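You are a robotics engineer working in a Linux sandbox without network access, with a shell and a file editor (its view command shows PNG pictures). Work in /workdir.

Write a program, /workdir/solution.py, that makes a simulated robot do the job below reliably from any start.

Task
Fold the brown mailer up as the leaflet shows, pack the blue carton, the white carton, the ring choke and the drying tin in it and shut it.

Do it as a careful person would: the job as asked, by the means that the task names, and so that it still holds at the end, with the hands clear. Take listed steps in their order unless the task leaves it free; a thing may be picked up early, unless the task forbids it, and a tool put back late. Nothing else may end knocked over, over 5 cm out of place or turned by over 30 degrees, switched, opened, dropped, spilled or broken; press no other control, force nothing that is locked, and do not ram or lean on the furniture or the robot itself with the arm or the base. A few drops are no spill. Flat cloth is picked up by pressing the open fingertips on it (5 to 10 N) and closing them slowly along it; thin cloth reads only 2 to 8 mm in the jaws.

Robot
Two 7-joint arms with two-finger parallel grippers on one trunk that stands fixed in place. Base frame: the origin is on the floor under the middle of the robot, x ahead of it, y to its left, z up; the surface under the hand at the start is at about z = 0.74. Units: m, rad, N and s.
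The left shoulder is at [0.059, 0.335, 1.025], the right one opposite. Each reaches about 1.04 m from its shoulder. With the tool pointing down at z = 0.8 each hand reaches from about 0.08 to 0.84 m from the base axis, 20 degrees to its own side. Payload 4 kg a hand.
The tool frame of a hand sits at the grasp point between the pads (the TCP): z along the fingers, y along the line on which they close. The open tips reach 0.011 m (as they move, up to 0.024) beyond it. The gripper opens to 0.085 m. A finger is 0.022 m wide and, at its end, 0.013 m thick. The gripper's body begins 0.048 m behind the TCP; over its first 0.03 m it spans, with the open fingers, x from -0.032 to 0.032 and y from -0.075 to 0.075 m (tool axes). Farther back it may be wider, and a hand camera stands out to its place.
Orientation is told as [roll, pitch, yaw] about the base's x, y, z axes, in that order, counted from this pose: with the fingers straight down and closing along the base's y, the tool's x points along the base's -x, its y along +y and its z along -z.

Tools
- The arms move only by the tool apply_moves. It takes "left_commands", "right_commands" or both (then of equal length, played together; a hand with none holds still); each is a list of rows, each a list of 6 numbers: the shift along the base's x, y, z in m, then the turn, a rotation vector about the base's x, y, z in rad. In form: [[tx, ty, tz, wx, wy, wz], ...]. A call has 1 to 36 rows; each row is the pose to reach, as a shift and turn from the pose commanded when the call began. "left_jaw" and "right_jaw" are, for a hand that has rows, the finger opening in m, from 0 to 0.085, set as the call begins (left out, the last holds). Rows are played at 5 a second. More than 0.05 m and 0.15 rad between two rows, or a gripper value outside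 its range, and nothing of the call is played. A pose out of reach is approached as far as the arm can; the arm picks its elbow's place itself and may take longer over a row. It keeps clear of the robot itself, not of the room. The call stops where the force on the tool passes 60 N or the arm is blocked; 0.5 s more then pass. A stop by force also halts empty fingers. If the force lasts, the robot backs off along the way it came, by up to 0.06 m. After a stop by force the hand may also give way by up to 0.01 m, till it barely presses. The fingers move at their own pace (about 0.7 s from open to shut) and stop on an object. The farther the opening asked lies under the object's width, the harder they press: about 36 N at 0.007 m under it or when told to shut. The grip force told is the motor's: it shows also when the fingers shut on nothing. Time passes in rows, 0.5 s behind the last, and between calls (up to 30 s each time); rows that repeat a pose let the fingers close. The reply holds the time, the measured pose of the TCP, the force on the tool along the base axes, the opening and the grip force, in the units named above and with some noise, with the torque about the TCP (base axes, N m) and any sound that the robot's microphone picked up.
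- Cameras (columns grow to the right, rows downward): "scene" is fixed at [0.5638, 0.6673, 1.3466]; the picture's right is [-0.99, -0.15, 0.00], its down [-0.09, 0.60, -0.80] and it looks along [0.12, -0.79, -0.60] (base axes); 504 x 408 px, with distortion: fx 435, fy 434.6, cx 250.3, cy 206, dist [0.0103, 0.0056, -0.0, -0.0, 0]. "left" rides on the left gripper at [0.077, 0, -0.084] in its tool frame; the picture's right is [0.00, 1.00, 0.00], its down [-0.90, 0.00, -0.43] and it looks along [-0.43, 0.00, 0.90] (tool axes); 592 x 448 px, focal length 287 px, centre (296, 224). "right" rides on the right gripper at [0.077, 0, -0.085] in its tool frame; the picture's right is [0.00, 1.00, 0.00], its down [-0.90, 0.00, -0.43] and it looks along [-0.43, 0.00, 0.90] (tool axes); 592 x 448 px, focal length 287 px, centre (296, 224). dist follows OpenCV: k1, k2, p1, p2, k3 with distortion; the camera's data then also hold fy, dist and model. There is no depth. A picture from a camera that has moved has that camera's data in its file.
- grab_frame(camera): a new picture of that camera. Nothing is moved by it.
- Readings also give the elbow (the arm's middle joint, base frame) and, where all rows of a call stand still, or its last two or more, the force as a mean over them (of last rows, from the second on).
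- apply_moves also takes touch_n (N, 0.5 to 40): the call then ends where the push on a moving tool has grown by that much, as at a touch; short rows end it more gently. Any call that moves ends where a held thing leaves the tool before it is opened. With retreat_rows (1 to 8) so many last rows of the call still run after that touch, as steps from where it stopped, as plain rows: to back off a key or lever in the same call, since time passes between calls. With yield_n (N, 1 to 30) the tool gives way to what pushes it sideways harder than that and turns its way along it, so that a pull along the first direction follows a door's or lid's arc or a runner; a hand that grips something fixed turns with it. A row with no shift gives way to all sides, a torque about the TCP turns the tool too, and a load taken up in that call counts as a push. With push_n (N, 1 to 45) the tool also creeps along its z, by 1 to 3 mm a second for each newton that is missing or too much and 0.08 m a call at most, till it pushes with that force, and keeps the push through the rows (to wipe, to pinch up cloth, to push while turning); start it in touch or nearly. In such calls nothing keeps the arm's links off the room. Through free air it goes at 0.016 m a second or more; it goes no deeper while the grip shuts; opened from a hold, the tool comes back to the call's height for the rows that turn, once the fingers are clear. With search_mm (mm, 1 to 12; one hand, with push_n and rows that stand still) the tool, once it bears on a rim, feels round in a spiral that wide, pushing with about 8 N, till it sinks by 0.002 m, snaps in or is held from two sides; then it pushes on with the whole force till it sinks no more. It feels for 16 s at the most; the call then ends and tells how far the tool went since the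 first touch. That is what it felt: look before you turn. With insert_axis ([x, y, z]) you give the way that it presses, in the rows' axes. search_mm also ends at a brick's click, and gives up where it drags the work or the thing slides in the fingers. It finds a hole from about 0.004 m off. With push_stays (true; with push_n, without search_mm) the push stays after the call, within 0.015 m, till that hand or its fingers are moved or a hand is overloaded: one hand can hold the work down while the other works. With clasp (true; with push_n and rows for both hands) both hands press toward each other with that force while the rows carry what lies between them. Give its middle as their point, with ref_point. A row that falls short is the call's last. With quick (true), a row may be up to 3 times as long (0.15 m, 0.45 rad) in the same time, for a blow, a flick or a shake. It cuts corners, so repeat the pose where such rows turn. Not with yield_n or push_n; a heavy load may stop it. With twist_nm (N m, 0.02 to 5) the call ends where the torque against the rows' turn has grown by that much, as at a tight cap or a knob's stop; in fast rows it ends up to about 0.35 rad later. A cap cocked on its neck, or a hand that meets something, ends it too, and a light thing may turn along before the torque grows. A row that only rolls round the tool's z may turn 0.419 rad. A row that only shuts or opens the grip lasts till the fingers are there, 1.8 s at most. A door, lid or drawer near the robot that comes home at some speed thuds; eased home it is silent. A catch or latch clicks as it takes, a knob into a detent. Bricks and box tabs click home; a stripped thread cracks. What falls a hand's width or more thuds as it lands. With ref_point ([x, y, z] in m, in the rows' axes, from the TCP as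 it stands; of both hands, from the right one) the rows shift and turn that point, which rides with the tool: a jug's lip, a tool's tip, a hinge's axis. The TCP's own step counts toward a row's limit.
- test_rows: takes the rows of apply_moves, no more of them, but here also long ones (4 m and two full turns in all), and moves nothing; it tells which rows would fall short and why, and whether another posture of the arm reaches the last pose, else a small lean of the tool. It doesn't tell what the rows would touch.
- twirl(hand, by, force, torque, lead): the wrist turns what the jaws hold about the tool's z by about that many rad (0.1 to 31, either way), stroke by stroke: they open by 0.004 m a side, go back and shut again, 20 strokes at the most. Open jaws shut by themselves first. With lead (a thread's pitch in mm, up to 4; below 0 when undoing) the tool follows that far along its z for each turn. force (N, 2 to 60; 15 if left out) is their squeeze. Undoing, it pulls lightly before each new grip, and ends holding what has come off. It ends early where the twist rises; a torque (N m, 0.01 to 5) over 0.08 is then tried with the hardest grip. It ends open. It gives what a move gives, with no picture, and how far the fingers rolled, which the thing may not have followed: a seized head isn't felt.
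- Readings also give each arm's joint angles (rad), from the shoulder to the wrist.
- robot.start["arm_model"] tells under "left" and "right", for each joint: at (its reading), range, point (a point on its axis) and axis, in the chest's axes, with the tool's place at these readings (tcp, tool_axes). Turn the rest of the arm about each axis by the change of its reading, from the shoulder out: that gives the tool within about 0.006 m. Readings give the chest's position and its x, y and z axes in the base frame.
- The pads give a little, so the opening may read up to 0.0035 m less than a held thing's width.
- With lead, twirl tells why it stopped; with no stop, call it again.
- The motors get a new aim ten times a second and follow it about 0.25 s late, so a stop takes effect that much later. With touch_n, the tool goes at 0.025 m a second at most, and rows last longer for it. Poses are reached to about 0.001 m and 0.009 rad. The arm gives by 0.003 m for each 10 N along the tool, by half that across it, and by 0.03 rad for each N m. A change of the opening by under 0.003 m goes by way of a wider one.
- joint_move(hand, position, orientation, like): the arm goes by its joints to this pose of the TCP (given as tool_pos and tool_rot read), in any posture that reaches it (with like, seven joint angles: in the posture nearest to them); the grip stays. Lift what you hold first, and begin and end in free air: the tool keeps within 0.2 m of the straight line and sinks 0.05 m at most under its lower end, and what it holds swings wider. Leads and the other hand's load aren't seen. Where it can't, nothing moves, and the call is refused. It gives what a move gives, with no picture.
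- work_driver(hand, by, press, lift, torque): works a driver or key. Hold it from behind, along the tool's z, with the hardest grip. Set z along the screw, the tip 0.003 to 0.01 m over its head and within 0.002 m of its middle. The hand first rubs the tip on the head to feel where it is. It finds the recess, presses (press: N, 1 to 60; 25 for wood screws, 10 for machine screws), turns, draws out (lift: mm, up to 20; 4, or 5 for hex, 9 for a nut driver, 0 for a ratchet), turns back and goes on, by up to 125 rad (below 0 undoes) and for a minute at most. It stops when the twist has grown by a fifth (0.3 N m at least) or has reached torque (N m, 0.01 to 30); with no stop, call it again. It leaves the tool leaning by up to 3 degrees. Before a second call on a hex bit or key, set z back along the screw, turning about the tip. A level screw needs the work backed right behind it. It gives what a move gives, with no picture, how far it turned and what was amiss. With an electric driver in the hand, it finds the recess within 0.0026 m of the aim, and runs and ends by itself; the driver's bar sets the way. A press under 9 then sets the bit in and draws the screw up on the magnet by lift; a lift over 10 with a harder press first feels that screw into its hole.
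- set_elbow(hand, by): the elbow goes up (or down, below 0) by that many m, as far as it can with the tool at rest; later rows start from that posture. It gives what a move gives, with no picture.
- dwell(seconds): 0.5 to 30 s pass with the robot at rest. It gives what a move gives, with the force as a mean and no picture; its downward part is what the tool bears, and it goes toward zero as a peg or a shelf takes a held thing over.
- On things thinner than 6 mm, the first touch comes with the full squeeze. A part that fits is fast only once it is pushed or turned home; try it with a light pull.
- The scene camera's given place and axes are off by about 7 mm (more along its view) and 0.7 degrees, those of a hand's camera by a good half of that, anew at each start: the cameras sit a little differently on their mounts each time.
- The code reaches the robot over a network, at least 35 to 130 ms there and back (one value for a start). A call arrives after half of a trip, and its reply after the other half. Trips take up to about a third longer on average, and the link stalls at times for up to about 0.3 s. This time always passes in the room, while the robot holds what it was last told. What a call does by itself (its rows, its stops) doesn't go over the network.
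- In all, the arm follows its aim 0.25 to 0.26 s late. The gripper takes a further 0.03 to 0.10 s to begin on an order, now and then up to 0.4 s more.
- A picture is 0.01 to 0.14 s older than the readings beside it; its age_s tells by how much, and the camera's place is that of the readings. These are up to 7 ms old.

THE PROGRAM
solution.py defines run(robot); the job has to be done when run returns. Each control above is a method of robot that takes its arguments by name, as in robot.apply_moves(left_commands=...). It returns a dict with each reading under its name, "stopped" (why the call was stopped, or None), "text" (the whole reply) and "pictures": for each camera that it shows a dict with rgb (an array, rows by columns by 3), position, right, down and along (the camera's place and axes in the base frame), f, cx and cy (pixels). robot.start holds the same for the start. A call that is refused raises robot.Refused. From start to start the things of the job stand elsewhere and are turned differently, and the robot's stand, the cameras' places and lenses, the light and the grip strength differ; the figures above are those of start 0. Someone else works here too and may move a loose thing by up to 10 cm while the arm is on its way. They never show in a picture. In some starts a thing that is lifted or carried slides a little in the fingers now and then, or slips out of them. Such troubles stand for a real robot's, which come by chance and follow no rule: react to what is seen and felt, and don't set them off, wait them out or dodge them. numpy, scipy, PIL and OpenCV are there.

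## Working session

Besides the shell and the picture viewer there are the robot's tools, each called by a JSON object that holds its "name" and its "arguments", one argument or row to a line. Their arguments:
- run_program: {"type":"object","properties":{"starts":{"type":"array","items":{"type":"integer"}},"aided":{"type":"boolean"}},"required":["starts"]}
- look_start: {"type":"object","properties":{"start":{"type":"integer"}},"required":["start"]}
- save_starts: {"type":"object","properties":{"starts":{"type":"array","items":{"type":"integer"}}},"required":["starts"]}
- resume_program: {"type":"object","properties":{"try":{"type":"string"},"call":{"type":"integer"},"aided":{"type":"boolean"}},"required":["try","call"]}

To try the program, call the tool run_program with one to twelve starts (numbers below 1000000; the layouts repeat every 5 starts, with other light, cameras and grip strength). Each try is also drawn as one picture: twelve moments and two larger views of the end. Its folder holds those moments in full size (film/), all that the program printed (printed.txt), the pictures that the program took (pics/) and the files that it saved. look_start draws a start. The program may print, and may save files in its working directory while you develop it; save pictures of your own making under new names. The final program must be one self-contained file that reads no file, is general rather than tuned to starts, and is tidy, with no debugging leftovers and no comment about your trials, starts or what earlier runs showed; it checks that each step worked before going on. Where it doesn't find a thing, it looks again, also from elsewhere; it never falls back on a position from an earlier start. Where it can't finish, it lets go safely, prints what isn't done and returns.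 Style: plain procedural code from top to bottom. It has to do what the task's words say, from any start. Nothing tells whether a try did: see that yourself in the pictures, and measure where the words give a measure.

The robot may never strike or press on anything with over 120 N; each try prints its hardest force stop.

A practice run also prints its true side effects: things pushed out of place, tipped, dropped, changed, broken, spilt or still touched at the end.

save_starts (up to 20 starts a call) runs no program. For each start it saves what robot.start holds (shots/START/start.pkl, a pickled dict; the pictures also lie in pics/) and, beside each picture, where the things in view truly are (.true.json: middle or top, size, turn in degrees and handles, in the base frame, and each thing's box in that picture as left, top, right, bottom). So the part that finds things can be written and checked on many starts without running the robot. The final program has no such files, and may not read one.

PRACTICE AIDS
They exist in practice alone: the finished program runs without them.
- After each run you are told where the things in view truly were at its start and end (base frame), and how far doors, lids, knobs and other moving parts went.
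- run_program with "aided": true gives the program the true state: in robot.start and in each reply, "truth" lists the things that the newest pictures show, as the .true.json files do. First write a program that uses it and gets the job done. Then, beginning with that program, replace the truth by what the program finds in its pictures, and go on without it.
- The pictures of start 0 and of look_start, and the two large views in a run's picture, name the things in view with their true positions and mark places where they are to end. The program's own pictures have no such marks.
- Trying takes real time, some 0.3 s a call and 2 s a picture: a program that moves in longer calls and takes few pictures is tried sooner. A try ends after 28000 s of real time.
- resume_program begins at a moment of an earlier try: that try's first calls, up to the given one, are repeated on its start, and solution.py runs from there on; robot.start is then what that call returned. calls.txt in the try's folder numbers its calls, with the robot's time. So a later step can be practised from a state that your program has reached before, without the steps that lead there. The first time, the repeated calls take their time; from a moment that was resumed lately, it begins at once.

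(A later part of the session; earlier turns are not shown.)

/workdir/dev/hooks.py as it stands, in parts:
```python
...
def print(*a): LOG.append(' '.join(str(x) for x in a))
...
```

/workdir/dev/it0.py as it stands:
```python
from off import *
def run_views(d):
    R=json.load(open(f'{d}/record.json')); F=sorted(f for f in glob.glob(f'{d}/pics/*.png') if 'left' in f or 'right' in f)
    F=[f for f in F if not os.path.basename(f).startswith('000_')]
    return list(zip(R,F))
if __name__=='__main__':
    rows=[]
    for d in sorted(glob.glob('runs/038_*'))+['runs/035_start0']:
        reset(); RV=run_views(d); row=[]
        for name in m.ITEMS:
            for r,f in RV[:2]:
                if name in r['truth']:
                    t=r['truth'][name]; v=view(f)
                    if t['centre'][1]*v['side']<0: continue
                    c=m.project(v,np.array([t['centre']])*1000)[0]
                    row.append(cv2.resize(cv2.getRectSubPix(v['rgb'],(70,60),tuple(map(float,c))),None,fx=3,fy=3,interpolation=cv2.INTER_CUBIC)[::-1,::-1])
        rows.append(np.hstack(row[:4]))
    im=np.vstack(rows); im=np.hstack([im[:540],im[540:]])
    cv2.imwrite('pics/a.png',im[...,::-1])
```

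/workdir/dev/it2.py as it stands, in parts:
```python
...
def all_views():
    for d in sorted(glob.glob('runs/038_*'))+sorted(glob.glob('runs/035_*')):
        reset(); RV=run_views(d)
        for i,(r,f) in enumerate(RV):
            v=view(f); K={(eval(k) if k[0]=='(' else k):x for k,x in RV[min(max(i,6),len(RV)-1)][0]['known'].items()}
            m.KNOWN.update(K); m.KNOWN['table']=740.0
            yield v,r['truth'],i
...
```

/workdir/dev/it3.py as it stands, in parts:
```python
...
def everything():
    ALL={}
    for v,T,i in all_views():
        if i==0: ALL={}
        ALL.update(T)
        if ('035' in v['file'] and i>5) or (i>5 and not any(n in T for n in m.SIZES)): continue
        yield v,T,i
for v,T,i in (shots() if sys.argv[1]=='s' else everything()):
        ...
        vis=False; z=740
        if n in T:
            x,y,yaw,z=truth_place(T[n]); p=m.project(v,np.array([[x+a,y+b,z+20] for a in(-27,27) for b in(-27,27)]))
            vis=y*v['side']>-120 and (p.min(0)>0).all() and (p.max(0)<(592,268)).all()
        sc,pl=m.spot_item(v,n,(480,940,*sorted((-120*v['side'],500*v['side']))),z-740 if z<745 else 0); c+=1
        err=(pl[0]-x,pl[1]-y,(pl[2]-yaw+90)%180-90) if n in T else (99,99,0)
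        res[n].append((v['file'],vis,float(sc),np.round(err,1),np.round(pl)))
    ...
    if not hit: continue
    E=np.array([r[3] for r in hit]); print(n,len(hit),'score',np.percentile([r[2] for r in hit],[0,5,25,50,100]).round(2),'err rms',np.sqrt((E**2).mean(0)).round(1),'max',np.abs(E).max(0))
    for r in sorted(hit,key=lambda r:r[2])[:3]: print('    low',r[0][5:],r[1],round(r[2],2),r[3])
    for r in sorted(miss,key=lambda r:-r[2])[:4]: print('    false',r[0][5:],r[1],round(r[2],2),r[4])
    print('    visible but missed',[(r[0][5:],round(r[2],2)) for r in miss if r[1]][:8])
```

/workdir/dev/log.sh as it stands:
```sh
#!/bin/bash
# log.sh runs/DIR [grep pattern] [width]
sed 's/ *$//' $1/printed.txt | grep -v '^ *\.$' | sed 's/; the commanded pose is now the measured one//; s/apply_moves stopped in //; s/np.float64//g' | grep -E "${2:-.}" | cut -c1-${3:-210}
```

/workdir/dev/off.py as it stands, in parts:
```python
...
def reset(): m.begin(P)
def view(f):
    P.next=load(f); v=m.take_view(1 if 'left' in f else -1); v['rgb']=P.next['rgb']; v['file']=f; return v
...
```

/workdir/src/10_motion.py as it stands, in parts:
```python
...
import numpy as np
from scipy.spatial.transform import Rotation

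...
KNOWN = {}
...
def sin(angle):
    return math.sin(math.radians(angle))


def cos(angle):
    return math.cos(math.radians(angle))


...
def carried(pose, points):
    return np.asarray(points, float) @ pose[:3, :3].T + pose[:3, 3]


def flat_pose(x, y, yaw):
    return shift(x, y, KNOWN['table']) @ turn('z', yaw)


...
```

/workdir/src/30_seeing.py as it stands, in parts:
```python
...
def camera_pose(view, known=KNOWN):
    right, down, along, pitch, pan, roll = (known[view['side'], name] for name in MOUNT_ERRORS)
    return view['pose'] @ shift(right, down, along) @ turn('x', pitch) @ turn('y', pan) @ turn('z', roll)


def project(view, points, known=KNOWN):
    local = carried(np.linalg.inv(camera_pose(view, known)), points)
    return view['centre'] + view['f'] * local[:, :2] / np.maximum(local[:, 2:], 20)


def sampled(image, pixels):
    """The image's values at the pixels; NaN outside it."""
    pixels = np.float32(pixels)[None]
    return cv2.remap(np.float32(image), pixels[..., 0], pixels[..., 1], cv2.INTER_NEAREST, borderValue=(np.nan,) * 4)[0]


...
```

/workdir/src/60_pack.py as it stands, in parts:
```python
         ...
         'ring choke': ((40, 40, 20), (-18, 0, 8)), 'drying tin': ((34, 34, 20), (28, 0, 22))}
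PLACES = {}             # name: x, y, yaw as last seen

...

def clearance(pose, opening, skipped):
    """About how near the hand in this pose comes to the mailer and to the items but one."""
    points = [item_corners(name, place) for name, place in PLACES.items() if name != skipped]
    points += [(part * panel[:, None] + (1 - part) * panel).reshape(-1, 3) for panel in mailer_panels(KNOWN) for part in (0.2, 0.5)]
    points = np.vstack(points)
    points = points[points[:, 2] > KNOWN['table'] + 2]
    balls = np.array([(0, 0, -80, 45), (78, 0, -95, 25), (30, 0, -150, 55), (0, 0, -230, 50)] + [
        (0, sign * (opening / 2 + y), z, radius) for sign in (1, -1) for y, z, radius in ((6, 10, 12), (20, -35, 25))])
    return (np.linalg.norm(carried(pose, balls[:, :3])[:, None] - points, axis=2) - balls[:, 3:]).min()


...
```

```bash
cd /workdir && cat > /tmp/t.py <<'EOF'
import sys; sys.path.insert(0,'/workdir/dev')
from it2 import *
ims=[]
for d in sorted(glob.glob('runs/038_*')):
    reset(); RV=run_views(d)
    for i,(r,f) in enumerate(RV[:4]):
        v=view(f)
        if i<3: ims.append(cv2.applyColorMap(np.uint8(np.clip((v['warmth'][:280]+.1)/.5,0,1)*255),cv2.COLORMAP_TURBO)[::-1,::-1])
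im=np.vstack([np.hstack(ims[i:i+3]) for i in range(0,15,3)])
cv2.imwrite('pics/a.png',cv2.resize(im,None,fx=.75,fy=.75,interpolation=cv2.INTER_AREA))
EOF
python3 -W ignore /tmp/t.py
```

```text
(no output)
```

View /workdir/pics/a.png

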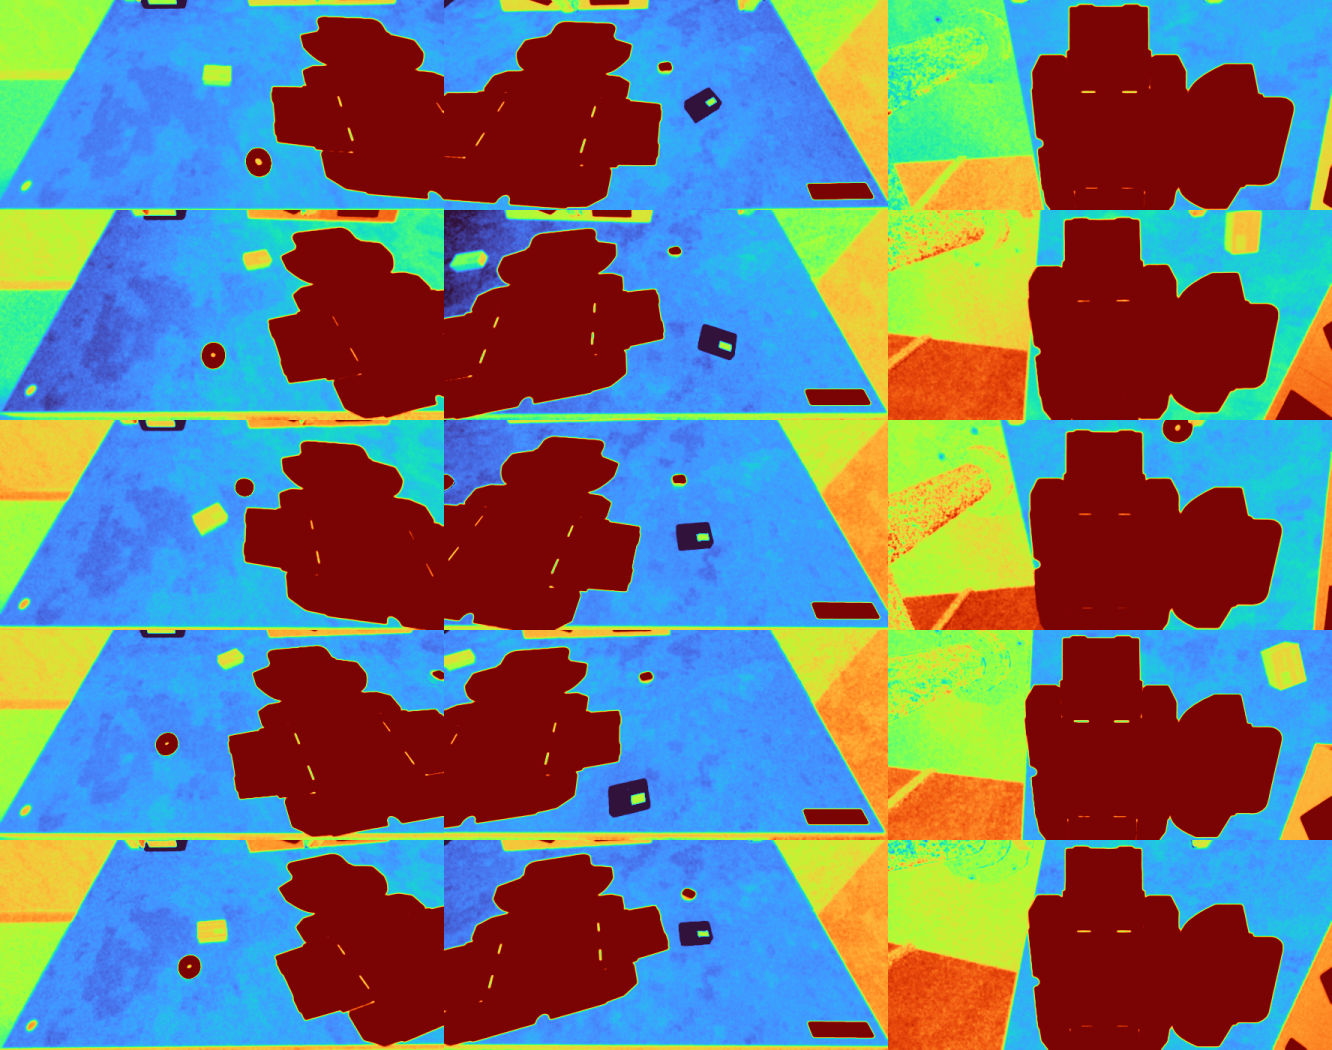

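```bash
cd /workdir && cat > src/40_items.py <<'EOF'
# --------------------------------------------------------------- the items

# Length, width and height of each item, and the ranges of warmth in which it may show.
SIZES = {'blue carton': (56, 36, 22), 'white carton': (56, 36, 22), 'ring choke': (40, 40, 20), 'drying tin': (34, 34, 20)}
TINTS = {'blue carton': [(-9, -0.3)], 'white carton': [(low, 0.45) for low in (0.02, 0.05, 0.08, 0.11, 0.14, 0.17)],
         'ring choke': [(1.0, 9), (1.3, 9)], 'drying tin': [(0.8, 9), (1.1, 9)]}
PLACES = {}             # name: x, y, yaw as last seen


def block(length, width, *heights):
    return [(a * length / 2, b * width / 2, z) for a in (1, 0, -1) for b in (1, 0, -1) for z in heights]


def disc(diameter, *heights):
    return [(diameter / 2 * cos(a), diameter / 2 * sin(a), z) for a in range(0, 360, 20) for z in heights]


def item_corners(name, place):
    length, width, height = SIZES[name]
    return carried(flat_pose(*place), disc(width, 0, height) if length == width else block(length, width, 0, height))


def tinted_part(name):
    """What shows in an item's tint: the ring's windings, the tin's yellow label, all of a carton."""
    return {'ring choke': disc(39, 9, 14) + disc(32, 19), 'drying tin': block(23, 16, 20)}.get(name, block(56, 36, 0, 22))


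def on_plane(view, pixels, height):
    """The points that show at these pixels, if they lie height above the table."""
    camera = camera_pose(view)
    rays = np.insert((pixels - view['centre']) / view['f'], 2, 1, axis=-1) @ camera[:3, :3].T
    return camera[:3, 3] + rays * (KNOWN['table'] + height - camera[2, 3]) / np.minimum(rays[..., 2:], -0.01)


def blobs(view, low, high):
    """The convex outlines of the patches on the table whose warmth lies in this range."""
    mask = (low < view['warmth']) & (view['warmth'] < high)
    if high == 0.45:
        x = on_plane(view, np.dstack(np.meshgrid(*map(np.arange, mask.shape[::-1]))), 0)[..., 0]
        mask &= (view['light'] > -1.2) & (KNOWN['edge'] + 3 < x) & (x < KNOWN['edge'] + 475)
        mask = cv2.morphologyEx(np.uint8(mask), cv2.MORPH_OPEN, cv2.getStructuringElement(cv2.MORPH_ELLIPSE, (7, 7)))
    contours = cv2.findContours(np.uint8(mask), cv2.RETR_EXTERNAL, cv2.CHAIN_APPROX_SIMPLE)[0]
    corners = np.float32([(-0.4, -0.4), (-0.4, 0.4), (0.4, -0.4), (0.4, 0.4)])
    return [cv2.convexHull((np.float32(contour) + corners).reshape(-1, 2)) for contour in contours if cv2.contourArea(contour) > 25]


def spot_item(view, name, floor=0):
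    """How well (0 to 1) the likeliest patch of the picture matches an item floor mm above the table, and its place."""
    part = np.array(tinted_part(name)) + (0, 0, floor)

    def mismatch(place, outline):
        model = cv2.convexHull(np.float32(project(view, carried(flat_pose(*place), part))))
        common = cv2.intersectConvexConvex(model, outline)[0]
        return 1 - common / (cv2.contourArea(model) + cv2.contourArea(outline) - common)

    found = [(0, None)]
    for outline in [outline for tint in TINTS[name] for outline in blobs(view, *tint)]:
        x, y, _ = on_plane(view, np.array(cv2.minAreaRect(outline)[0]), part[:, 2].mean())
        place = min(((x, y, yaw) for yaw in range(0, 180, 15)), key=lambda place: mismatch(place, outline))
        if 0 < x - KNOWN['edge'] < 475 and abs(y) < 520 and mismatch(place, outline) < 0.5:
            fit = minimize(mismatch, place, (outline,), 'Nelder-Mead',
                           options={'initial_simplex': place + 4 * np.eye(4, 3), 'xatol': 0.2, 'fatol': 0.002})
            found.append((1 - fit.fun, tuple(fit.x)))
    return max(found, key=lambda sighting: sighting[0])
EOF
sed -i 's/^from scipy.spatial.transform import Rotation/from scipy.optimize import minimize\nfrom scipy.spatial.transform import Rotation/' src/10_motion.py
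python3 - <<'EOF'
s=open('/workdir/src/60_pack.py').read()
a=s.index("PLACES = {}"); b=s.index("def clearance")
open('/workdir/src/60_pack.py','w').write(s[:a]+"\n\n"+s[b:])
s=open('/workdir/dev/it3.py').read()
s=s.replace("sc,pl=m.spot_item(v,n,(480,940,*sorted((-120*v['side'],500*v['side']))),z-740 if z<745 else 0); c+=1","m.KNOWN['edge']=480; sc,pl=m.spot_item(v,n,z-740 if z<745 else 0); c+=1; pl=pl or (0,0,0)")
s=s.replace("(pl[2]-yaw+90)%180-90)","((pl[2]-yaw+90)%180-90)*('carton' in n))")
s=s.replace("    E=np.array([r[3] for r in hit])","    E=np.array([r[3] for r in hit if r[2]>.7] or [[0,0,0]])")
open('/workdir/dev/it3.py','w').write(s)
EOF
export OMP_NUM_THREADS=1 OPENBLAS_NUM_THREADS=1; (timeout 500 python3 -W ignore dev/it3.py s > /tmp/a.txt &  timeout 500 python3 -W ignore dev/it3.py r > /tmp/b.txt; wait); cat /tmp/a.txt /tmp/b.txt | cut -c1-250
```

```text
time each 0.09935738816857338
blue carton 42 score [0.75 0.82 0.94 0.96 0.98] err rms [3.8 3.4 1. ] max [8.5 6.8 2.9]
    low /100015/pics/000_left.png False 0.75 [-3.6  0.1  2.9]
    low /404/pics/000_left.png False 0.78 [4.3 0.1 2.7]
    low /2007/pics/000_right.png False 0.82 [-4.8  1.5 -0.3]
    false /5/pics/000_right.png True 0.93 [ 645. -357.  118.]
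    false /14/pics/000_left.png False 0.92 [ 650. -318.   98.]
    false /0/pics/000_left.png False 0.0 [0 0 0]
    false /1/pics/000_left.png False 0.0 [0 0 0]
    visible but missed [('/5/pics/000_right.png', 0.93)]
white carton 50 score [0.8  0.85 0.94 0.95 0.97] err rms [4.6 3.7 2. ] max [10.5 10.5  7.5]
    low /600020/pics/000_left.png False 0.8 [ 2.  -4.6  7.5]
    low /8/pics/000_right.png False 0.82 [ 1.5 -1.4  4.8]
    low /100015/pics/000_left.png False 0.84 [-3.2 -4.2  2.7]
    false /3008/pics/000_right.png False 0.95 [836. 235. 122.]
    false /16/pics/000_right.png False 0.95 [784. 191. 103.]
    false /5/pics/000_right.png False 0.84 [868.  59.  31.]
    false /4/pics/000_left.png False 0.83 [662. 280.   2.]
    visible but missed []
ring choke 46 score [0.79 0.81 0.86 0.88 0.94] err rms [3.9 3.4 0. ] max [ 9.1 10.8  0. ]
    low /14/pics/000_left.png True 0.79 [ -3.6 -10.8   0. ]
    low /3008/pics/000_left.png True 0.81 [-6.2 -0.2 -0. ]
    low /404/pics/000_left.png True 0.81 [-2.   0.3 -0. ]
    false /300017/pics/000_right.png False 0.86 [716. 206.  18.]
    false /0/pics/000_right.png False 0.0 [0 0 0]
    false /1/pics/000_right.png False 0.0 [0 0 0]
    false /2/pics/000_right.png False 0.0 [0 0 0]
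    visible but missed []
drying tin 52 score [0.75 0.8  0.83 0.85 0.92] err rms [4.7 4.  0. ] max [10.5  8.2  0. ]
    low /13/pics/000_left.png False 0.75 [0.5 8.2 0. ]
    low /5010/pics/000_left.png False 0.76 [-7.3  7.   0. ]
    low /5/pics/000_left.png False 0.79 [ 4.  -8.1  0. ]
    false /5/pics/000_right.png False 0.87 [ 734. -286.   95.]
    false /13/pics/000_right.png False 0.86 [ 502. -472.   87.]
    false /3008/pics/000_left.png False 0.85 [ 757. -213.  106.]
    false /11/pics/000_left.png False 0.83 [ 789. -282.  110.]
    visible but missed []
time each 0.09936653778433255
blue carton 75 score [0.54 0.59 0.9  0.95 0.99] err rms [1.2 1.5 1.3] max [5.2 3.  5.7]
    low 038_start2/pics/050_right.png False 0.54 [-6.5 -1.2 12.6]
    low 038_start2/pics/030_right.png False 0.54 [-6.3 -1.3 12. ]
    low 038_start2/pics/124_right.png False 0.55 [-5.7 -1.  10.8]
    false 038_start1/pics/143_right.png False 0.59 [ 583. -346.  192.]
    false 038_start1/pics/097_right.png False 0.59 [ 581. -348.  183.]
    false 038_start0/pics/075_right.png False 0.58 [ 629. -327.  119.]
    false 038_start1/pics/074_right.png False 0.57 [ 580. -346.  183.]
    visible but missed [('038_start0/pics/333_right.png', 0.0), ('038_start0/pics/351_right.png', 0.0), ('038_start1/pics/400_left.png', 0.0), ('038_start2/pics/325_right.png', 0.0), ('038_start2/pics/343_right.png', 0.0), ('038_start2/pics/361_right
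white carton 68 score [0.7  0.84 0.94 0.96 0.99] err rms [2.6 2.  4.3] max [ 8.5  9.3 23.6]
    low 038_start2/pics/325_right.png True 0.7 [-1.5  9.3 12.6]
    low 038_start0/pics/170_left.png False 0.81 [ 5.1  3.8 -9.8]
    low 038_start4/pics/023_left.png False 0.83 [ -7.2   1.  -23.6]
    false 038_start2/pics/360_left.png True 0.92 [546. 244.  89.]
    false 038_start1/pics/064_right.png False 0.91 [ 656. -353.  100.]
    false 038_start2/pics/261_left.png False 0.91 [555. 246.  91.]
    false 038_start4/pics/260_left.png False 0.91 [569. 234.  87.]
    visible but missed [('038_start0/pics/314_left.png', 0.83), ('038_start0/pics/315_right.png', 0.88), ('038_start0/pics/332_left.png', 0.81), ('038_start0/pics/333_right.png', 0.79), ('038_start0/pics/350_left.png', 0.78), ('038_start0/pics/351_ri
ring choke 91 score [0.58 0.71 0.85 0.88 1.34] err rms [1.5 1.2 0. ] max [3.4 2.4 0. ]
    low 038_start2/pics/279_right.png False 0.58 [-6.5 -0.2  0. ]
    low 038_start3/pics/087_left.png False 0.59 [ 0.6 -2.5 -0. ]
    low 038_start3/pics/221_left.png False 0.61 [-1.7 -5.3 -0. ]
    false 038_start1/pics/273_left.png False 0.63 [508. -93.  18.]
    false 038_start3/pics/183_right.png False 0.6 [596. -83.  -4.]
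    false 038_start2/pics/176_right.png False 0.58 [504. -76.  44.]
    false 038_start1/pics/192_right.png False 0.58 [511. -85.  47.]
    visible but missed [('038_start1/pics/400_left.png', 0.0), ('038_start1/pics/401_right.png', 0.0)]
drying tin 103 score [0.5  0.77 0.87 0.91 0.94] err rms [1.7 1.5 0. ] max [4.2 4.  0. ]
    low 038_start0/pics/009_right.png False 0.5 [5. 6. 0.]
    low 038_start2/pics/279_right.png False 0.55 [3.2 2.7 0. ]
    low 035_start0/pics/009_right.png False 0.59 [ 1.1  5.9 -0. ]
    false 038_start0/pics/208_left.png False 0.86 [576. 102. 160.]
    false 038_start3/pics/163_left.png False 0.84 [601. 363.  90.]
    false 038_start1/pics/117_left.png False 0.81 [484. -41.  88.]
    false 038_start3/pics/063_left.png False 0.81 [601. 361.  90.]
    visible but missed [('038_start0/pics/333_right.png', 0.0), ('038_start0/pics/350_left.png', 0.7), ('038_start0/pics/351_right.png', 0.0), ('038_start1/pics/355_right.png', 0.0), ('038_start1/pics/371_left.png', 0.0), ('038_start1/pics/372_right.
```

```bash
cd /workdir && python3 - <<'EOF'
s=open('src/40_items.py').read()
a=s.index("def blobs"); b=s.index("def spot_item")
s=s[:a]+'''def patches(view, name):
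    """The convex outlines of the patches in an item's tint that neither the fingers nor the picture's rim cut."""
    x = on_plane(view, np.dstack(np.meshgrid(*map(np.arange, view['light'].shape[::-1]))), 0)[..., 0]
    outlines = []
    for low, high in TINTS[name]:
        mask = (low < view['warmth']) & (view['warmth'] < high)
        if name == 'white carton':
            mask &= (view['light'] > -1.2) & (KNOWN['edge'] + 3 < x) & (x < KNOWN['edge'] + 475)
            mask = cv2.morphologyEx(np.uint8(mask), cv2.MORPH_OPEN, cv2.getStructuringElement(cv2.MORPH_ELLIPSE, (7, 7)))
        for contour in cv2.findContours(np.uint8(mask), cv2.RETR_EXTERNAL, cv2.CHAIN_APPROX_SIMPLE)[0]:
            left, top, width, height = cv2.boundingRect(contour)
            whole = 0 < left < mask.shape[1] - width and 0 < top < FINGER_ROW - height
            lit = name != 'drying tin' or np.median(view['light'][top:top + height, left:left + width]) > -0.8
            if whole and lit and cv2.contourArea(contour) > 25:
                outlines.append(cv2.convexHull(np.float32(contour + PIXEL).reshape(-1, 2)))
    return outlines


'''+s[b:]
s=s.replace("PLACES = {} ","FINGER_ROW = 272        # the open fingers show below this row of a hand's picture\nPIXEL = np.array([(-0.4, -0.4), (-0.4, 0.4), (0.4, -0.4), (0.4, 0.4)])\nPLACES = {} ")
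s=s.replace("for outline in [outline for tint in TINTS[name] for outline in blobs(view, *tint)]:","for outline in patches(view, name):")
s=s.replace("""        common = cv2.intersectConvexConvex(model, outline)[0]
        return 1 - common / (cv2.contourArea(model) + cv2.contourArea(outline) - common)""","""        areas = cv2.contourArea(model), cv2.contourArea(outline)
        common = min(cv2.intersectConvexConvex(model, outline)[0], *areas)
        return 1 - common / (sum(areas) - common)""")
open('src/40_items.py','w').write(s)
s=open('dev/it3.py').read()
s=s.replace("        if n in T:\n","        ALL.update(T); T0=T; T=ALL\n        if n in T:\n").replace("res={n","ALL={}\nres={n").replace("    ALL={}\n    for v,T,i in all_views():\n        if i==0: ALL={}\n        ALL.update(T)\n","    for v,T,i in all_views():\n        if i==0: ALL.clear()\n")
s=s.replace("<12]","<(12 if sys.argv[1]=='r' else 22)]").replace(">=12]",">=(12 if sys.argv[1]=='r' else 22)]")
s=s.replace("        err=(","        T=T0; err=(").replace("if n in T else (99","if n in ALL else (99").replace("if r[1]][:8]","if r[1] and not 324<int(r[0][-13:-9].strip('/_lr') or 0)][:8]")
s=s.replace("int(r[0][-13:-9].strip('/_lr') or 0)","int(os.path.basename(r[0])[:3])").replace("key=lambda r:-r[2])[:4]","key=lambda r:-r[2])[:6]").replace("key=lambda r:r[2])[:3]","key=lambda r:r[2])[:2]")
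open('dev/it3.py','w').write(s)
EOF
export OMP_NUM_THREADS=1 OPENBLAS_NUM_THREADS=1; (timeout 500 python3 -W ignore dev/it3.py s > /tmp/a.txt &  timeout 500 python3 -W ignore dev/it3.py r > /tmp/b.txt; wait); cat /tmp/a.txt /tmp/b.txt | grep -v ' 0.0 \[0 0 0'| cut -c1-250
```

```text
time each 0.05052627697587013
blue carton 25 score [0.92 0.92 0.94 0.96 0.98] err rms [3.8 4.6 1. ] max [ 8.5 12.7  2.7]
    low /1006/pics/000_right.png True 0.92 [ 0.8 -3.5  1.6]
    low /6/pics/000_right.png True 0.92 [-1.9  0.2  2.4]
    visible but missed []
white carton 6 score [0.72 0.77 0.94 0.95 0.96] err rms [5.2 4.6 1. ] max [8.7 6.7 1.9]
    low /12/pics/000_left.png False 0.72 [8.7 6.7 1.4]
    low /7/pics/000_left.png True 0.94 [-4.3  3.8  0.6]
    false /3008/pics/000_left.png False 0.81 [ 630. -185.   13.]
    false /15/pics/000_left.png False 0.81 [515. 211. 101.]
    false /5/pics/000_left.png False 0.81 [514. 213. 116.]
    false /200016/pics/000_left.png False 0.78 [ 554. -255.   17.]
    false /2/pics/000_left.png False 0.78 [522. 213.  -1.]
    false /80013/pics/000_left.png False 0.76 [503. 204.  86.]
    visible but missed []
ring choke 32 score [0.71 0.8  0.84 0.87 0.93] err rms [3.2 3.1 0. ] max [ 6.7 10.8  0. ]
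    low /80013/pics/000_left.png False 0.71 [ 6.6  0.4 -0. ]
    low /14/pics/000_left.png True 0.79 [ -3.6 -10.8   0. ]
    visible but missed []
time each 0.05161554356143899
blue carton 42 score [0.56 0.6  0.92 0.96 0.98] err rms [1.2 1.4 1.5] max [3.2 3.  5.7]
    low 038_start0/pics/315_right.png True 0.56 [-1.8 11.2 -0.3]
    low 038_start1/pics/372_right.png True 0.6 [-1.1 10.6  0.6]
    visible but missed []
white carton 38 score [0.64 0.69 0.93 0.96 0.98] err rms [2.7 3.2 4.4] max [ 8.5  9.8 14.8]
    low 038_start0/pics/314_left.png True 0.64 [  0.3  -9.4 -21. ]
    low 038_start1/pics/336_left.png True 0.66 [  0.3  -8.5 -18.6]
    false 038_start0/pics/315_right.png True 0.88 [701. -39.  -0.]
    false 038_start3/pics/164_right.png False 0.87 [652. -98. 155.]
    false 038_start0/pics/124_right.png False 0.87 [ 666. -113.   81.]
    false 038_start3/pics/221_left.png False 0.86 [702. -15.  -1.]
    false 038_start1/pics/170_left.png False 0.86 [768.  56. 125.]
    false 038_start2/pics/342_left.png True 0.85 [696. -13.   0.]
    visible but missed [('038_start0/pics/315_right.png', 0.88), ('038_start2/pics/324_left.png', 0.74), ('035_start4/pics/012_left.png', 0.55)]
ring choke 42 score [0.85 0.85 0.87 0.9  0.97] err rms [1.3 1.3 0. ] max [3.3 2.4 0. ]
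    low 035_start2/pics/004_left.png True 0.85 [-2.5  0.4 -0. ]
    low 038_start4/pics/005_left.png True 0.85 [2.5 1.2 0. ]
    false 038_start3/pics/183_right.png False 0.6 [596. -83.  -4.]
    false 038_start2/pics/176_right.png False 0.58 [504. -76.  44.]
    false 038_start1/pics/192_right.png False 0.58 [511. -85.  47.]
    false 038_start4/pics/177_right.png False 0.55 [507. -84.  13.]
    visible but missed []
drying tin 38 score [0.5  0.78 0.86 0.89 0.94] err rms [1.3 1.3 0. ] max [3.2 3.3 0. ]
    low 038_start0/pics/009_right.png False 0.5 [5. 6. 0.]
    low 035_start0/pics/009_right.png False 0.59 [ 1.1  5.9 -0. ]
    false 038_start1/pics/117_left.png False 0.81 [484. -41.  88.]
    visible but missed []
```

```bash
cd /workdir && python3 - <<'EOF'
s=open('src/40_items.py').read()
a=s.index("def patches"); b=s.index("def spot_item")
s=s[:a]+'''def patches(view, name):
    """The convex outlines of the patches in an item's tint that stand out and are wholly seen."""
    warmth, light = view['warmth'], view['light']
    x = on_plane(view, np.dstack(np.meshgrid(*map(np.arange, light.shape[::-1]))), 0)[..., 0]
    outlines = []
    for low, high in TINTS[name]:
        mask = (low < warmth) & (warmth < high)
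        if name == 'white carton':          # the room around the table is just as grey
            mask &= (light > -1.2) & (KNOWN['edge'] + 3 < x) & (x < KNOWN['edge'] + 475)
            mask = cv2.morphologyEx(np.uint8(mask), cv2.MORPH_OPEN, cv2.getStructuringElement(cv2.MORPH_ELLIPSE, (7, 7)))
        for contour in cv2.findContours(np.uint8(mask), cv2.RETR_EXTERNAL, cv2.CHAIN_APPROX_SIMPLE)[0]:
            left, top, width, height = cv2.boundingRect(contour)
            if cv2.contourArea(contour) < 25 or not (0 < left < light.shape[1] - width and 0 < top < FINGER_ROW - height):
                continue
            distance = cv2.distanceTransform(cv2.fillPoly(np.ones(light.shape, np.uint8), [contour], 0), cv2.DIST_L2, 3)
            tint = np.median(warmth[distance == 0])
            blends = np.mean(abs(warmth[(2 < distance) & (distance < 6)] - tint) < 0.07)
            if abs(tint) > 0.08 and blends < 0.25 and np.percentile(light[distance == 0], 75) > DARKEST[name]:
                outlines.append(cv2.convexHull(np.float32(contour + PIXEL).reshape(-1, 2)))
    return outlines


'''+s[b:]
s=s.replace("FINGER_ROW = ","DARKEST = {'blue carton': -2, 'white carton': -0.6, 'ring choke': -1.6, 'drying tin': -0.8}\nFINGER_ROW = ")
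open('src/40_items.py','w').write(s)
EOF
export OMP_NUM_THREADS=1 OPENBLAS_NUM_THREADS=1; (timeout 500 python3 -W ignore dev/it3.py s > /tmp/a.txt &  timeout 500 python3 -W ignore dev/it3.py r > /tmp/b.txt; wait); cat /tmp/a.txt /tmp/b.txt | grep -v ' 0.0 \[0 0 0'| cut -c1-250
```

```text
time each 0.05102117136120796
blue carton 25 score [0.92 0.92 0.94 0.96 0.98] err rms [3.8 4.6 1. ] max [ 8.5 12.7  2.7]
    low /1006/pics/000_right.png True 0.92 [ 0.8 -3.5  1.6]
    low /6/pics/000_right.png True 0.92 [-1.9  0.2  2.4]
    visible but missed []
white carton 6 score [0.72 0.77 0.94 0.95 0.96] err rms [5.2 4.6 1. ] max [8.7 6.7 1.9]
    low /12/pics/000_left.png False 0.72 [8.7 6.7 1.4]
    low /7/pics/000_left.png True 0.94 [-4.3  3.8  0.6]
    visible but missed []
ring choke 32 score [0.71 0.8  0.84 0.87 0.93] err rms [3.2 3.1 0. ] max [ 6.7 10.8  0. ]
    low /80013/pics/000_left.png False 0.71 [ 6.6  0.4 -0. ]
    low /14/pics/000_left.png True 0.79 [ -3.6 -10.8   0. ]
    visible but missed []
time each 0.06558506646657099
blue carton 42 score [0.56 0.6  0.92 0.96 0.98] err rms [1.2 1.4 1.5] max [3.2 3.  5.7]
    low 038_start0/pics/315_right.png True 0.56 [-1.8 11.2 -0.3]
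    low 038_start1/pics/372_right.png True 0.6 [-1.1 10.6  0.6]
    visible but missed []
white carton 46 score [0.64 0.64 0.72 0.95 0.98] err rms [2.6 4.2 6. ] max [ 8.5 11.3 16.9]
    low 038_start0/pics/332_left.png True 0.64 [ -0.2  -9.5 -21.2]
    low 038_start1/pics/371_left.png True 0.64 [ -0.4  -8.7 -19.6]
    false 038_start3/pics/164_right.png False 0.87 [652. -98. 155.]
    false 038_start0/pics/333_right.png True 0.71 [543.  68. 170.]
    false 038_start2/pics/361_right.png True 0.7 [537.  75. 172.]
    false 038_start2/pics/343_right.png True 0.69 [543.  77.  -6.]
    visible but missed [('035_start4/pics/012_left.png', 0.0)]
ring choke 42 score [0.85 0.85 0.87 0.9  0.97] err rms [1.3 1.3 0. ] max [3.3 2.4 0. ]
    low 035_start2/pics/004_left.png True 0.85 [-2.5  0.4 -0. ]
    low 038_start4/pics/005_left.png True 0.85 [2.5 1.2 0. ]
    false 038_start3/pics/183_right.png False 0.6 [596. -83.  -4.]
    false 038_start2/pics/176_right.png False 0.58 [504. -76.  44.]
    false 038_start1/pics/192_right.png False 0.58 [511. -85.  47.]
    false 038_start4/pics/177_right.png False 0.55 [507. -84.  13.]
    visible but missed []
drying tin 38 score [0.5  0.78 0.86 0.89 0.94] err rms [1.3 1.3 0. ] max [3.2 3.3 0. ]
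    low 038_start0/pics/009_right.png False 0.5 [5. 6. 0.]
    low 035_start0/pics/009_right.png False 0.59 [ 1.1  5.9 -0. ]
    visible but missed []
```

```bash
cd /workdir
cat > /tmp/t.py <<'EOF'
import sys; sys.path.insert(0,'/workdir/dev')
from it2 import *
from PIL import Image
out=[]
for d in sorted(glob.glob('runs/03[58]_*')):
    reset(); RV=run_views(d); V=[view(f) for r,f in RV[:6]]
    m.KNOWN.update({(eval(k) if k[0]=='(' else k):x for k,x in RV[6][0]['known'].items()}); row=[]
    xs=np.arange(400,560,.5)
    for v in V[:4]:
        prof=lambda k:np.nanmedian([m.sampled(v[k],m.project(v,np.c_[xs,xs*0+v['side']*y,xs*0+740])) for y in range(60,400,6)],0)
        p=prof('light'); w=prof('warmth'); r=p[4:-4]-np.maximum(p[:-8],p[8:]); s=w[:-8]-w[8:]
        row+=[xs[4+np.nanargmax(r)],round(np.nanmax(r),2),xs[4+np.nanargmax(s)],round(np.nanmax(s),2),'|']
    print(d[5:],*row)
    v=V[2]; g=np.mgrid[460:500:.25,150:190:.25].reshape(2,-1).T
    out.append(cv2.remap(v['rgb'],np.float32(m.project(v,np.c_[g,g[:,0]*0+740])).reshape(160,160,2),None,1))
    out[-1][80,::4]=(255,0,0)
Image.fromarray(np.hstack(out)).save('pics/a.png')
EOF
python3 -W ignore /tmp/t.py
```

```text
035_start0 505.5 0.01 482.5 0.15 | 485.0 0.01 483.5 0.15 | 475.5 0.17 482.0 0.1 | 482.0 0.1 482.5 0.1 |
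035_start1 482.5 0.15 484.0 0.17 | 480.5 0.27 481.5 0.16 | 411.0 0.22 483.5 0.12 | 483.0 0.03 482.0 0.08 |
035_start2 479.5 0.15 480.5 0.18 | 529.5 0.01 481.0 0.18 | 447.5 0.03 518.5 0.12 | 481.0 0.16 550.0 0.18 |
035_start3 481.5 0.23 483.0 0.2 | 481.0 0.25 481.5 0.2 | 482.5 0.11 484.0 0.14 | 410.0 0.05 483.5 0.11 |
035_start4 482.0 0.19 483.5 0.21 | 480.5 0.28 481.5 0.2 | 483.0 0.15 484.5 0.16 | 431.5 0.01 479.0 0.06 |
038_start0 524.0 0.0 483.0 0.13 | 489.0 0.01 483.5 0.12 | 476.0 0.14 483.0 0.11 | 482.0 0.12 482.5 0.1 |
038_start1 482.5 0.15 483.5 0.17 | 480.5 0.28 481.5 0.16 | 411.0 0.16 484.0 0.13 | 483.0 0.03 482.0 0.07 |
038_start2 479.5 0.14 480.5 0.18 | 480.0 0.23 478.0 0.38 | 465.5 0.04 482.0 0.11 | 481.0 0.15 538.5 0.24 |
038_start3 482.0 0.26 482.5 0.2 | 480.5 0.24 482.0 0.21 | 482.5 0.1 484.0 0.14 | 507.0 0.05 556.5 0.1 |
038_start4 482.5 0.16 483.5 0.21 | 481.0 0.26 482.0 0.2 | 483.0 0.12 484.0 0.17 | 454.0 0.02 479.5 0.07 |
```

View /workdir/pics/a.png

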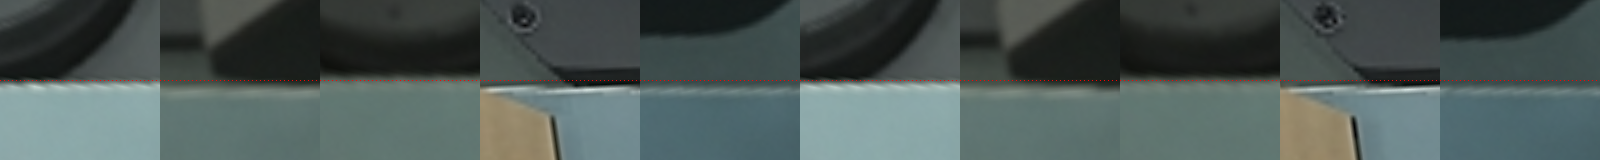

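```bash
cd /workdir && grep -h SURVEY runs/03[58]_start*/printed.txt | sed 's/np.float64//g' | cut -c1-95; for s in 0 1 2 3 4; do dev/log.sh runs/038_start$s 'LOOK' 230 | head -11 | tail -8 | awk -v s=$s 'NR==1||NR==4||NR==6||NR==8{print s, $0}' | sed 's/x=/\n      x=/' | grep -v '^      x=' ; done | cut -c1-260; grep -h "    Q" runs/038*/printed.txt | sort | uniq -c | head
```

```text
SURVEY {'x': (0.2), 'y': (0.4), 'yaw': (-0.1)} {(1, 'right'): 3.2, (1, 'down'): 1.6, (1, 'along
SURVEY {'x': (0.3), 'y': (-0.3), 'yaw': (0.4)} {(1, 'right'): 2.4, (1, 'down'): 1.3, (1, 'along
SURVEY {'x': (-0.7), 'y': (-0.2), 'yaw': (-0.3)} {(1, 'right'): -2.1, (1, 'down'): 0.6, (1, 'al
SURVEY {'x': (0.4), 'y': (0.6), 'yaw': (-0.2)} {(1, 'right'): -0.5, (1, 'down'): -3.5, (1, 'alo
SURVEY {'x': (1.0), 'y': (0.2), 'yaw': (0.3)} {(1, 'right'): 1.5, (1, 'down'): 2.6, (1, 'along'
SURVEY {'x': (0.3), 'y': (0.5), 'yaw': (-0.1)} {(1, 'right'): 3.4, (1, 'down'): 1.2, (1, 'along
SURVEY {'x': (0.3), 'y': (-0.3), 'yaw': (0.4)} {(1, 'right'): 2.0, (1, 'down'): 1.2, (1, 'along
SURVEY {'x': (-0.7), 'y': (-0.3), 'yaw': (-0.2)} {(1, 'right'): -2.1, (1, 'down'): 0.5, (1, 'al
SURVEY {'x': (0.3), 'y': (0.8), 'yaw': (-0.3)} {(1, 'right'): -0.7, (1, 'down'): -4.1, (1, 'alo
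SURVEY {'x': (1.0), 'y': (0.3), 'yaw': (0.3)} {(1, 'right'): 1.5, (1, 'down'): 2.4, (1, 'along'
0 LOOK [62] 131s 
0 LOOK [125] 279s LFE=82(+0.0) LBE=78(+0.2) RFE=84(-0.4) RBE=82(+2.0) 
0 LOOK [182] 369s LFE=76(+5.9) LBE=74(+4.6) RBE=90(+0.0) ROW=90(+7.1) RWT=70(+24.4) RIW=109(-23.7) 
0 LOOK [283] 541s LBE=90(+0.0) LOW=90(-0.2) LWT=88(+0.0) LIW=92(+0.0) RBE=90(+0.0) ROW=90(+5.2) RWT=70(-0.1) RIW=106(+0.3) 
1 LOOK [62] 99s 
1 LOOK [120] 257s LFE=84(+0.5) LBE=78(+6.0) 
1 LOOK [165] 339s LFE=83(+0.4) LBE=78(+0.1) RBE=81(+0.0) ROW=43(-0.8) RWT=1(+1.9) RIW=1(-0.4) 
1 LOOK [245] 475s LBE=90(+0.0) LOW=90(+7.4) LWT=94(+0.5) LIW=86(-0.8) RBE=90(+0.0) ROW=90(+5.5) RWT=85(+0.0) RIW=94(-9.1) 
2 LOOK [43] 68s 
2 LOOK [101] 229s LFE=84(+0.2) LBE=80(+0.6) 
2 LOOK [148] 320s LFE=84(-0.6) LBE=80(+0.2) RBE=83(+0.0) ROW=45(-0.5) RWT=4(-2.0) RIW=1(+3.9) 
2 LOOK [231] 472s LFE=90(+0.0) LBE=90(+0.0) LOW=90(-3.8) LWT=87(+6.6) RFE=85(+4.4) RBE=83(+6.2) ROW=52(+33.6) RWT=52(+17.9) RIW=64(+44.1) 
3 LOOK [53] 92s 
3 LOOK [111] 249s LFE=84(+0.7) LBE=78(+5.5) 
3 LOOK [154] 333s LFE=84(+0.0) LBE=78(+0.0) RBE=83(-0.1) ROW=45(-0.6) RWT=4(+0.8) RIW=1(+0.3) 
3 LOOK [234] 474s LFE=90(+0.0) LBE=90(+0.0) LOW=90(-1.8) LWT=88(+5.5) LIW=91(-5.7) RFE=85(+4.5) RBE=83(+6.1) ROW=51(+36.1) RWT=51(+18.7) RIW=64(+44.0) 
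4 LOOK [46] 91s 
4 LOOK [104] 249s LFE=83(+1.9) LBE=81(+2.4) 
4 LOOK [149] 335s LFE=83(+1.2) LBE=81(+0.1) RBE=82(+1.9) ROW=45(+0.2) RWT=5(-2.2) RIW=1(+2.3) 
4 LOOK [230] 482s LBE=90(+0.0) LOW=90(+1.0) LWT=94(+0.3) LIW=86(-0.6) RFE=90(+0.0) RBE=90(+0.0) ROW=90(+3.8) RWT=93(+0.1) RIW=86(-1.2) 
      1     Q -1 [-0.2, 0.7, 0.0, 1.5, -0.7, 1.2, 2.2]
      3     Q -1 [-0.2, 0.7, 0.0, 1.5, -0.7, 1.3, 2.2]
      1     Q -1 [-0.2, 0.7, 0.1, 1.5, -0.8, 1.3, 2.2]
      1     Q -1 [-0.3, 0.7, -0.0, 1.5, -0.7, 1.2, 2.1]
      2     Q -1 [-0.3, 0.7, -0.0, 1.5, -0.7, 1.2, 2.2]
      1     Q -1 [-0.3, 0.7, -0.0, 1.6, -0.7, 1.2, 2.2]
      3     Q -1 [-0.3, 0.7, -0.1, 1.5, -0.7, 1.2, 2.1]
      1     Q -1 [-0.3, 1.3, -0.6, 0.3, -0.1, 1.8, 1.9]
      1     Q -1 [-0.4, 0.7, -0.6, 1.7, -0.3, 0.9, 1.8]
      1     Q -1 [-0.4, 1.0, -0.6, 0.9, -0.2, 1.5, 1.9]
```

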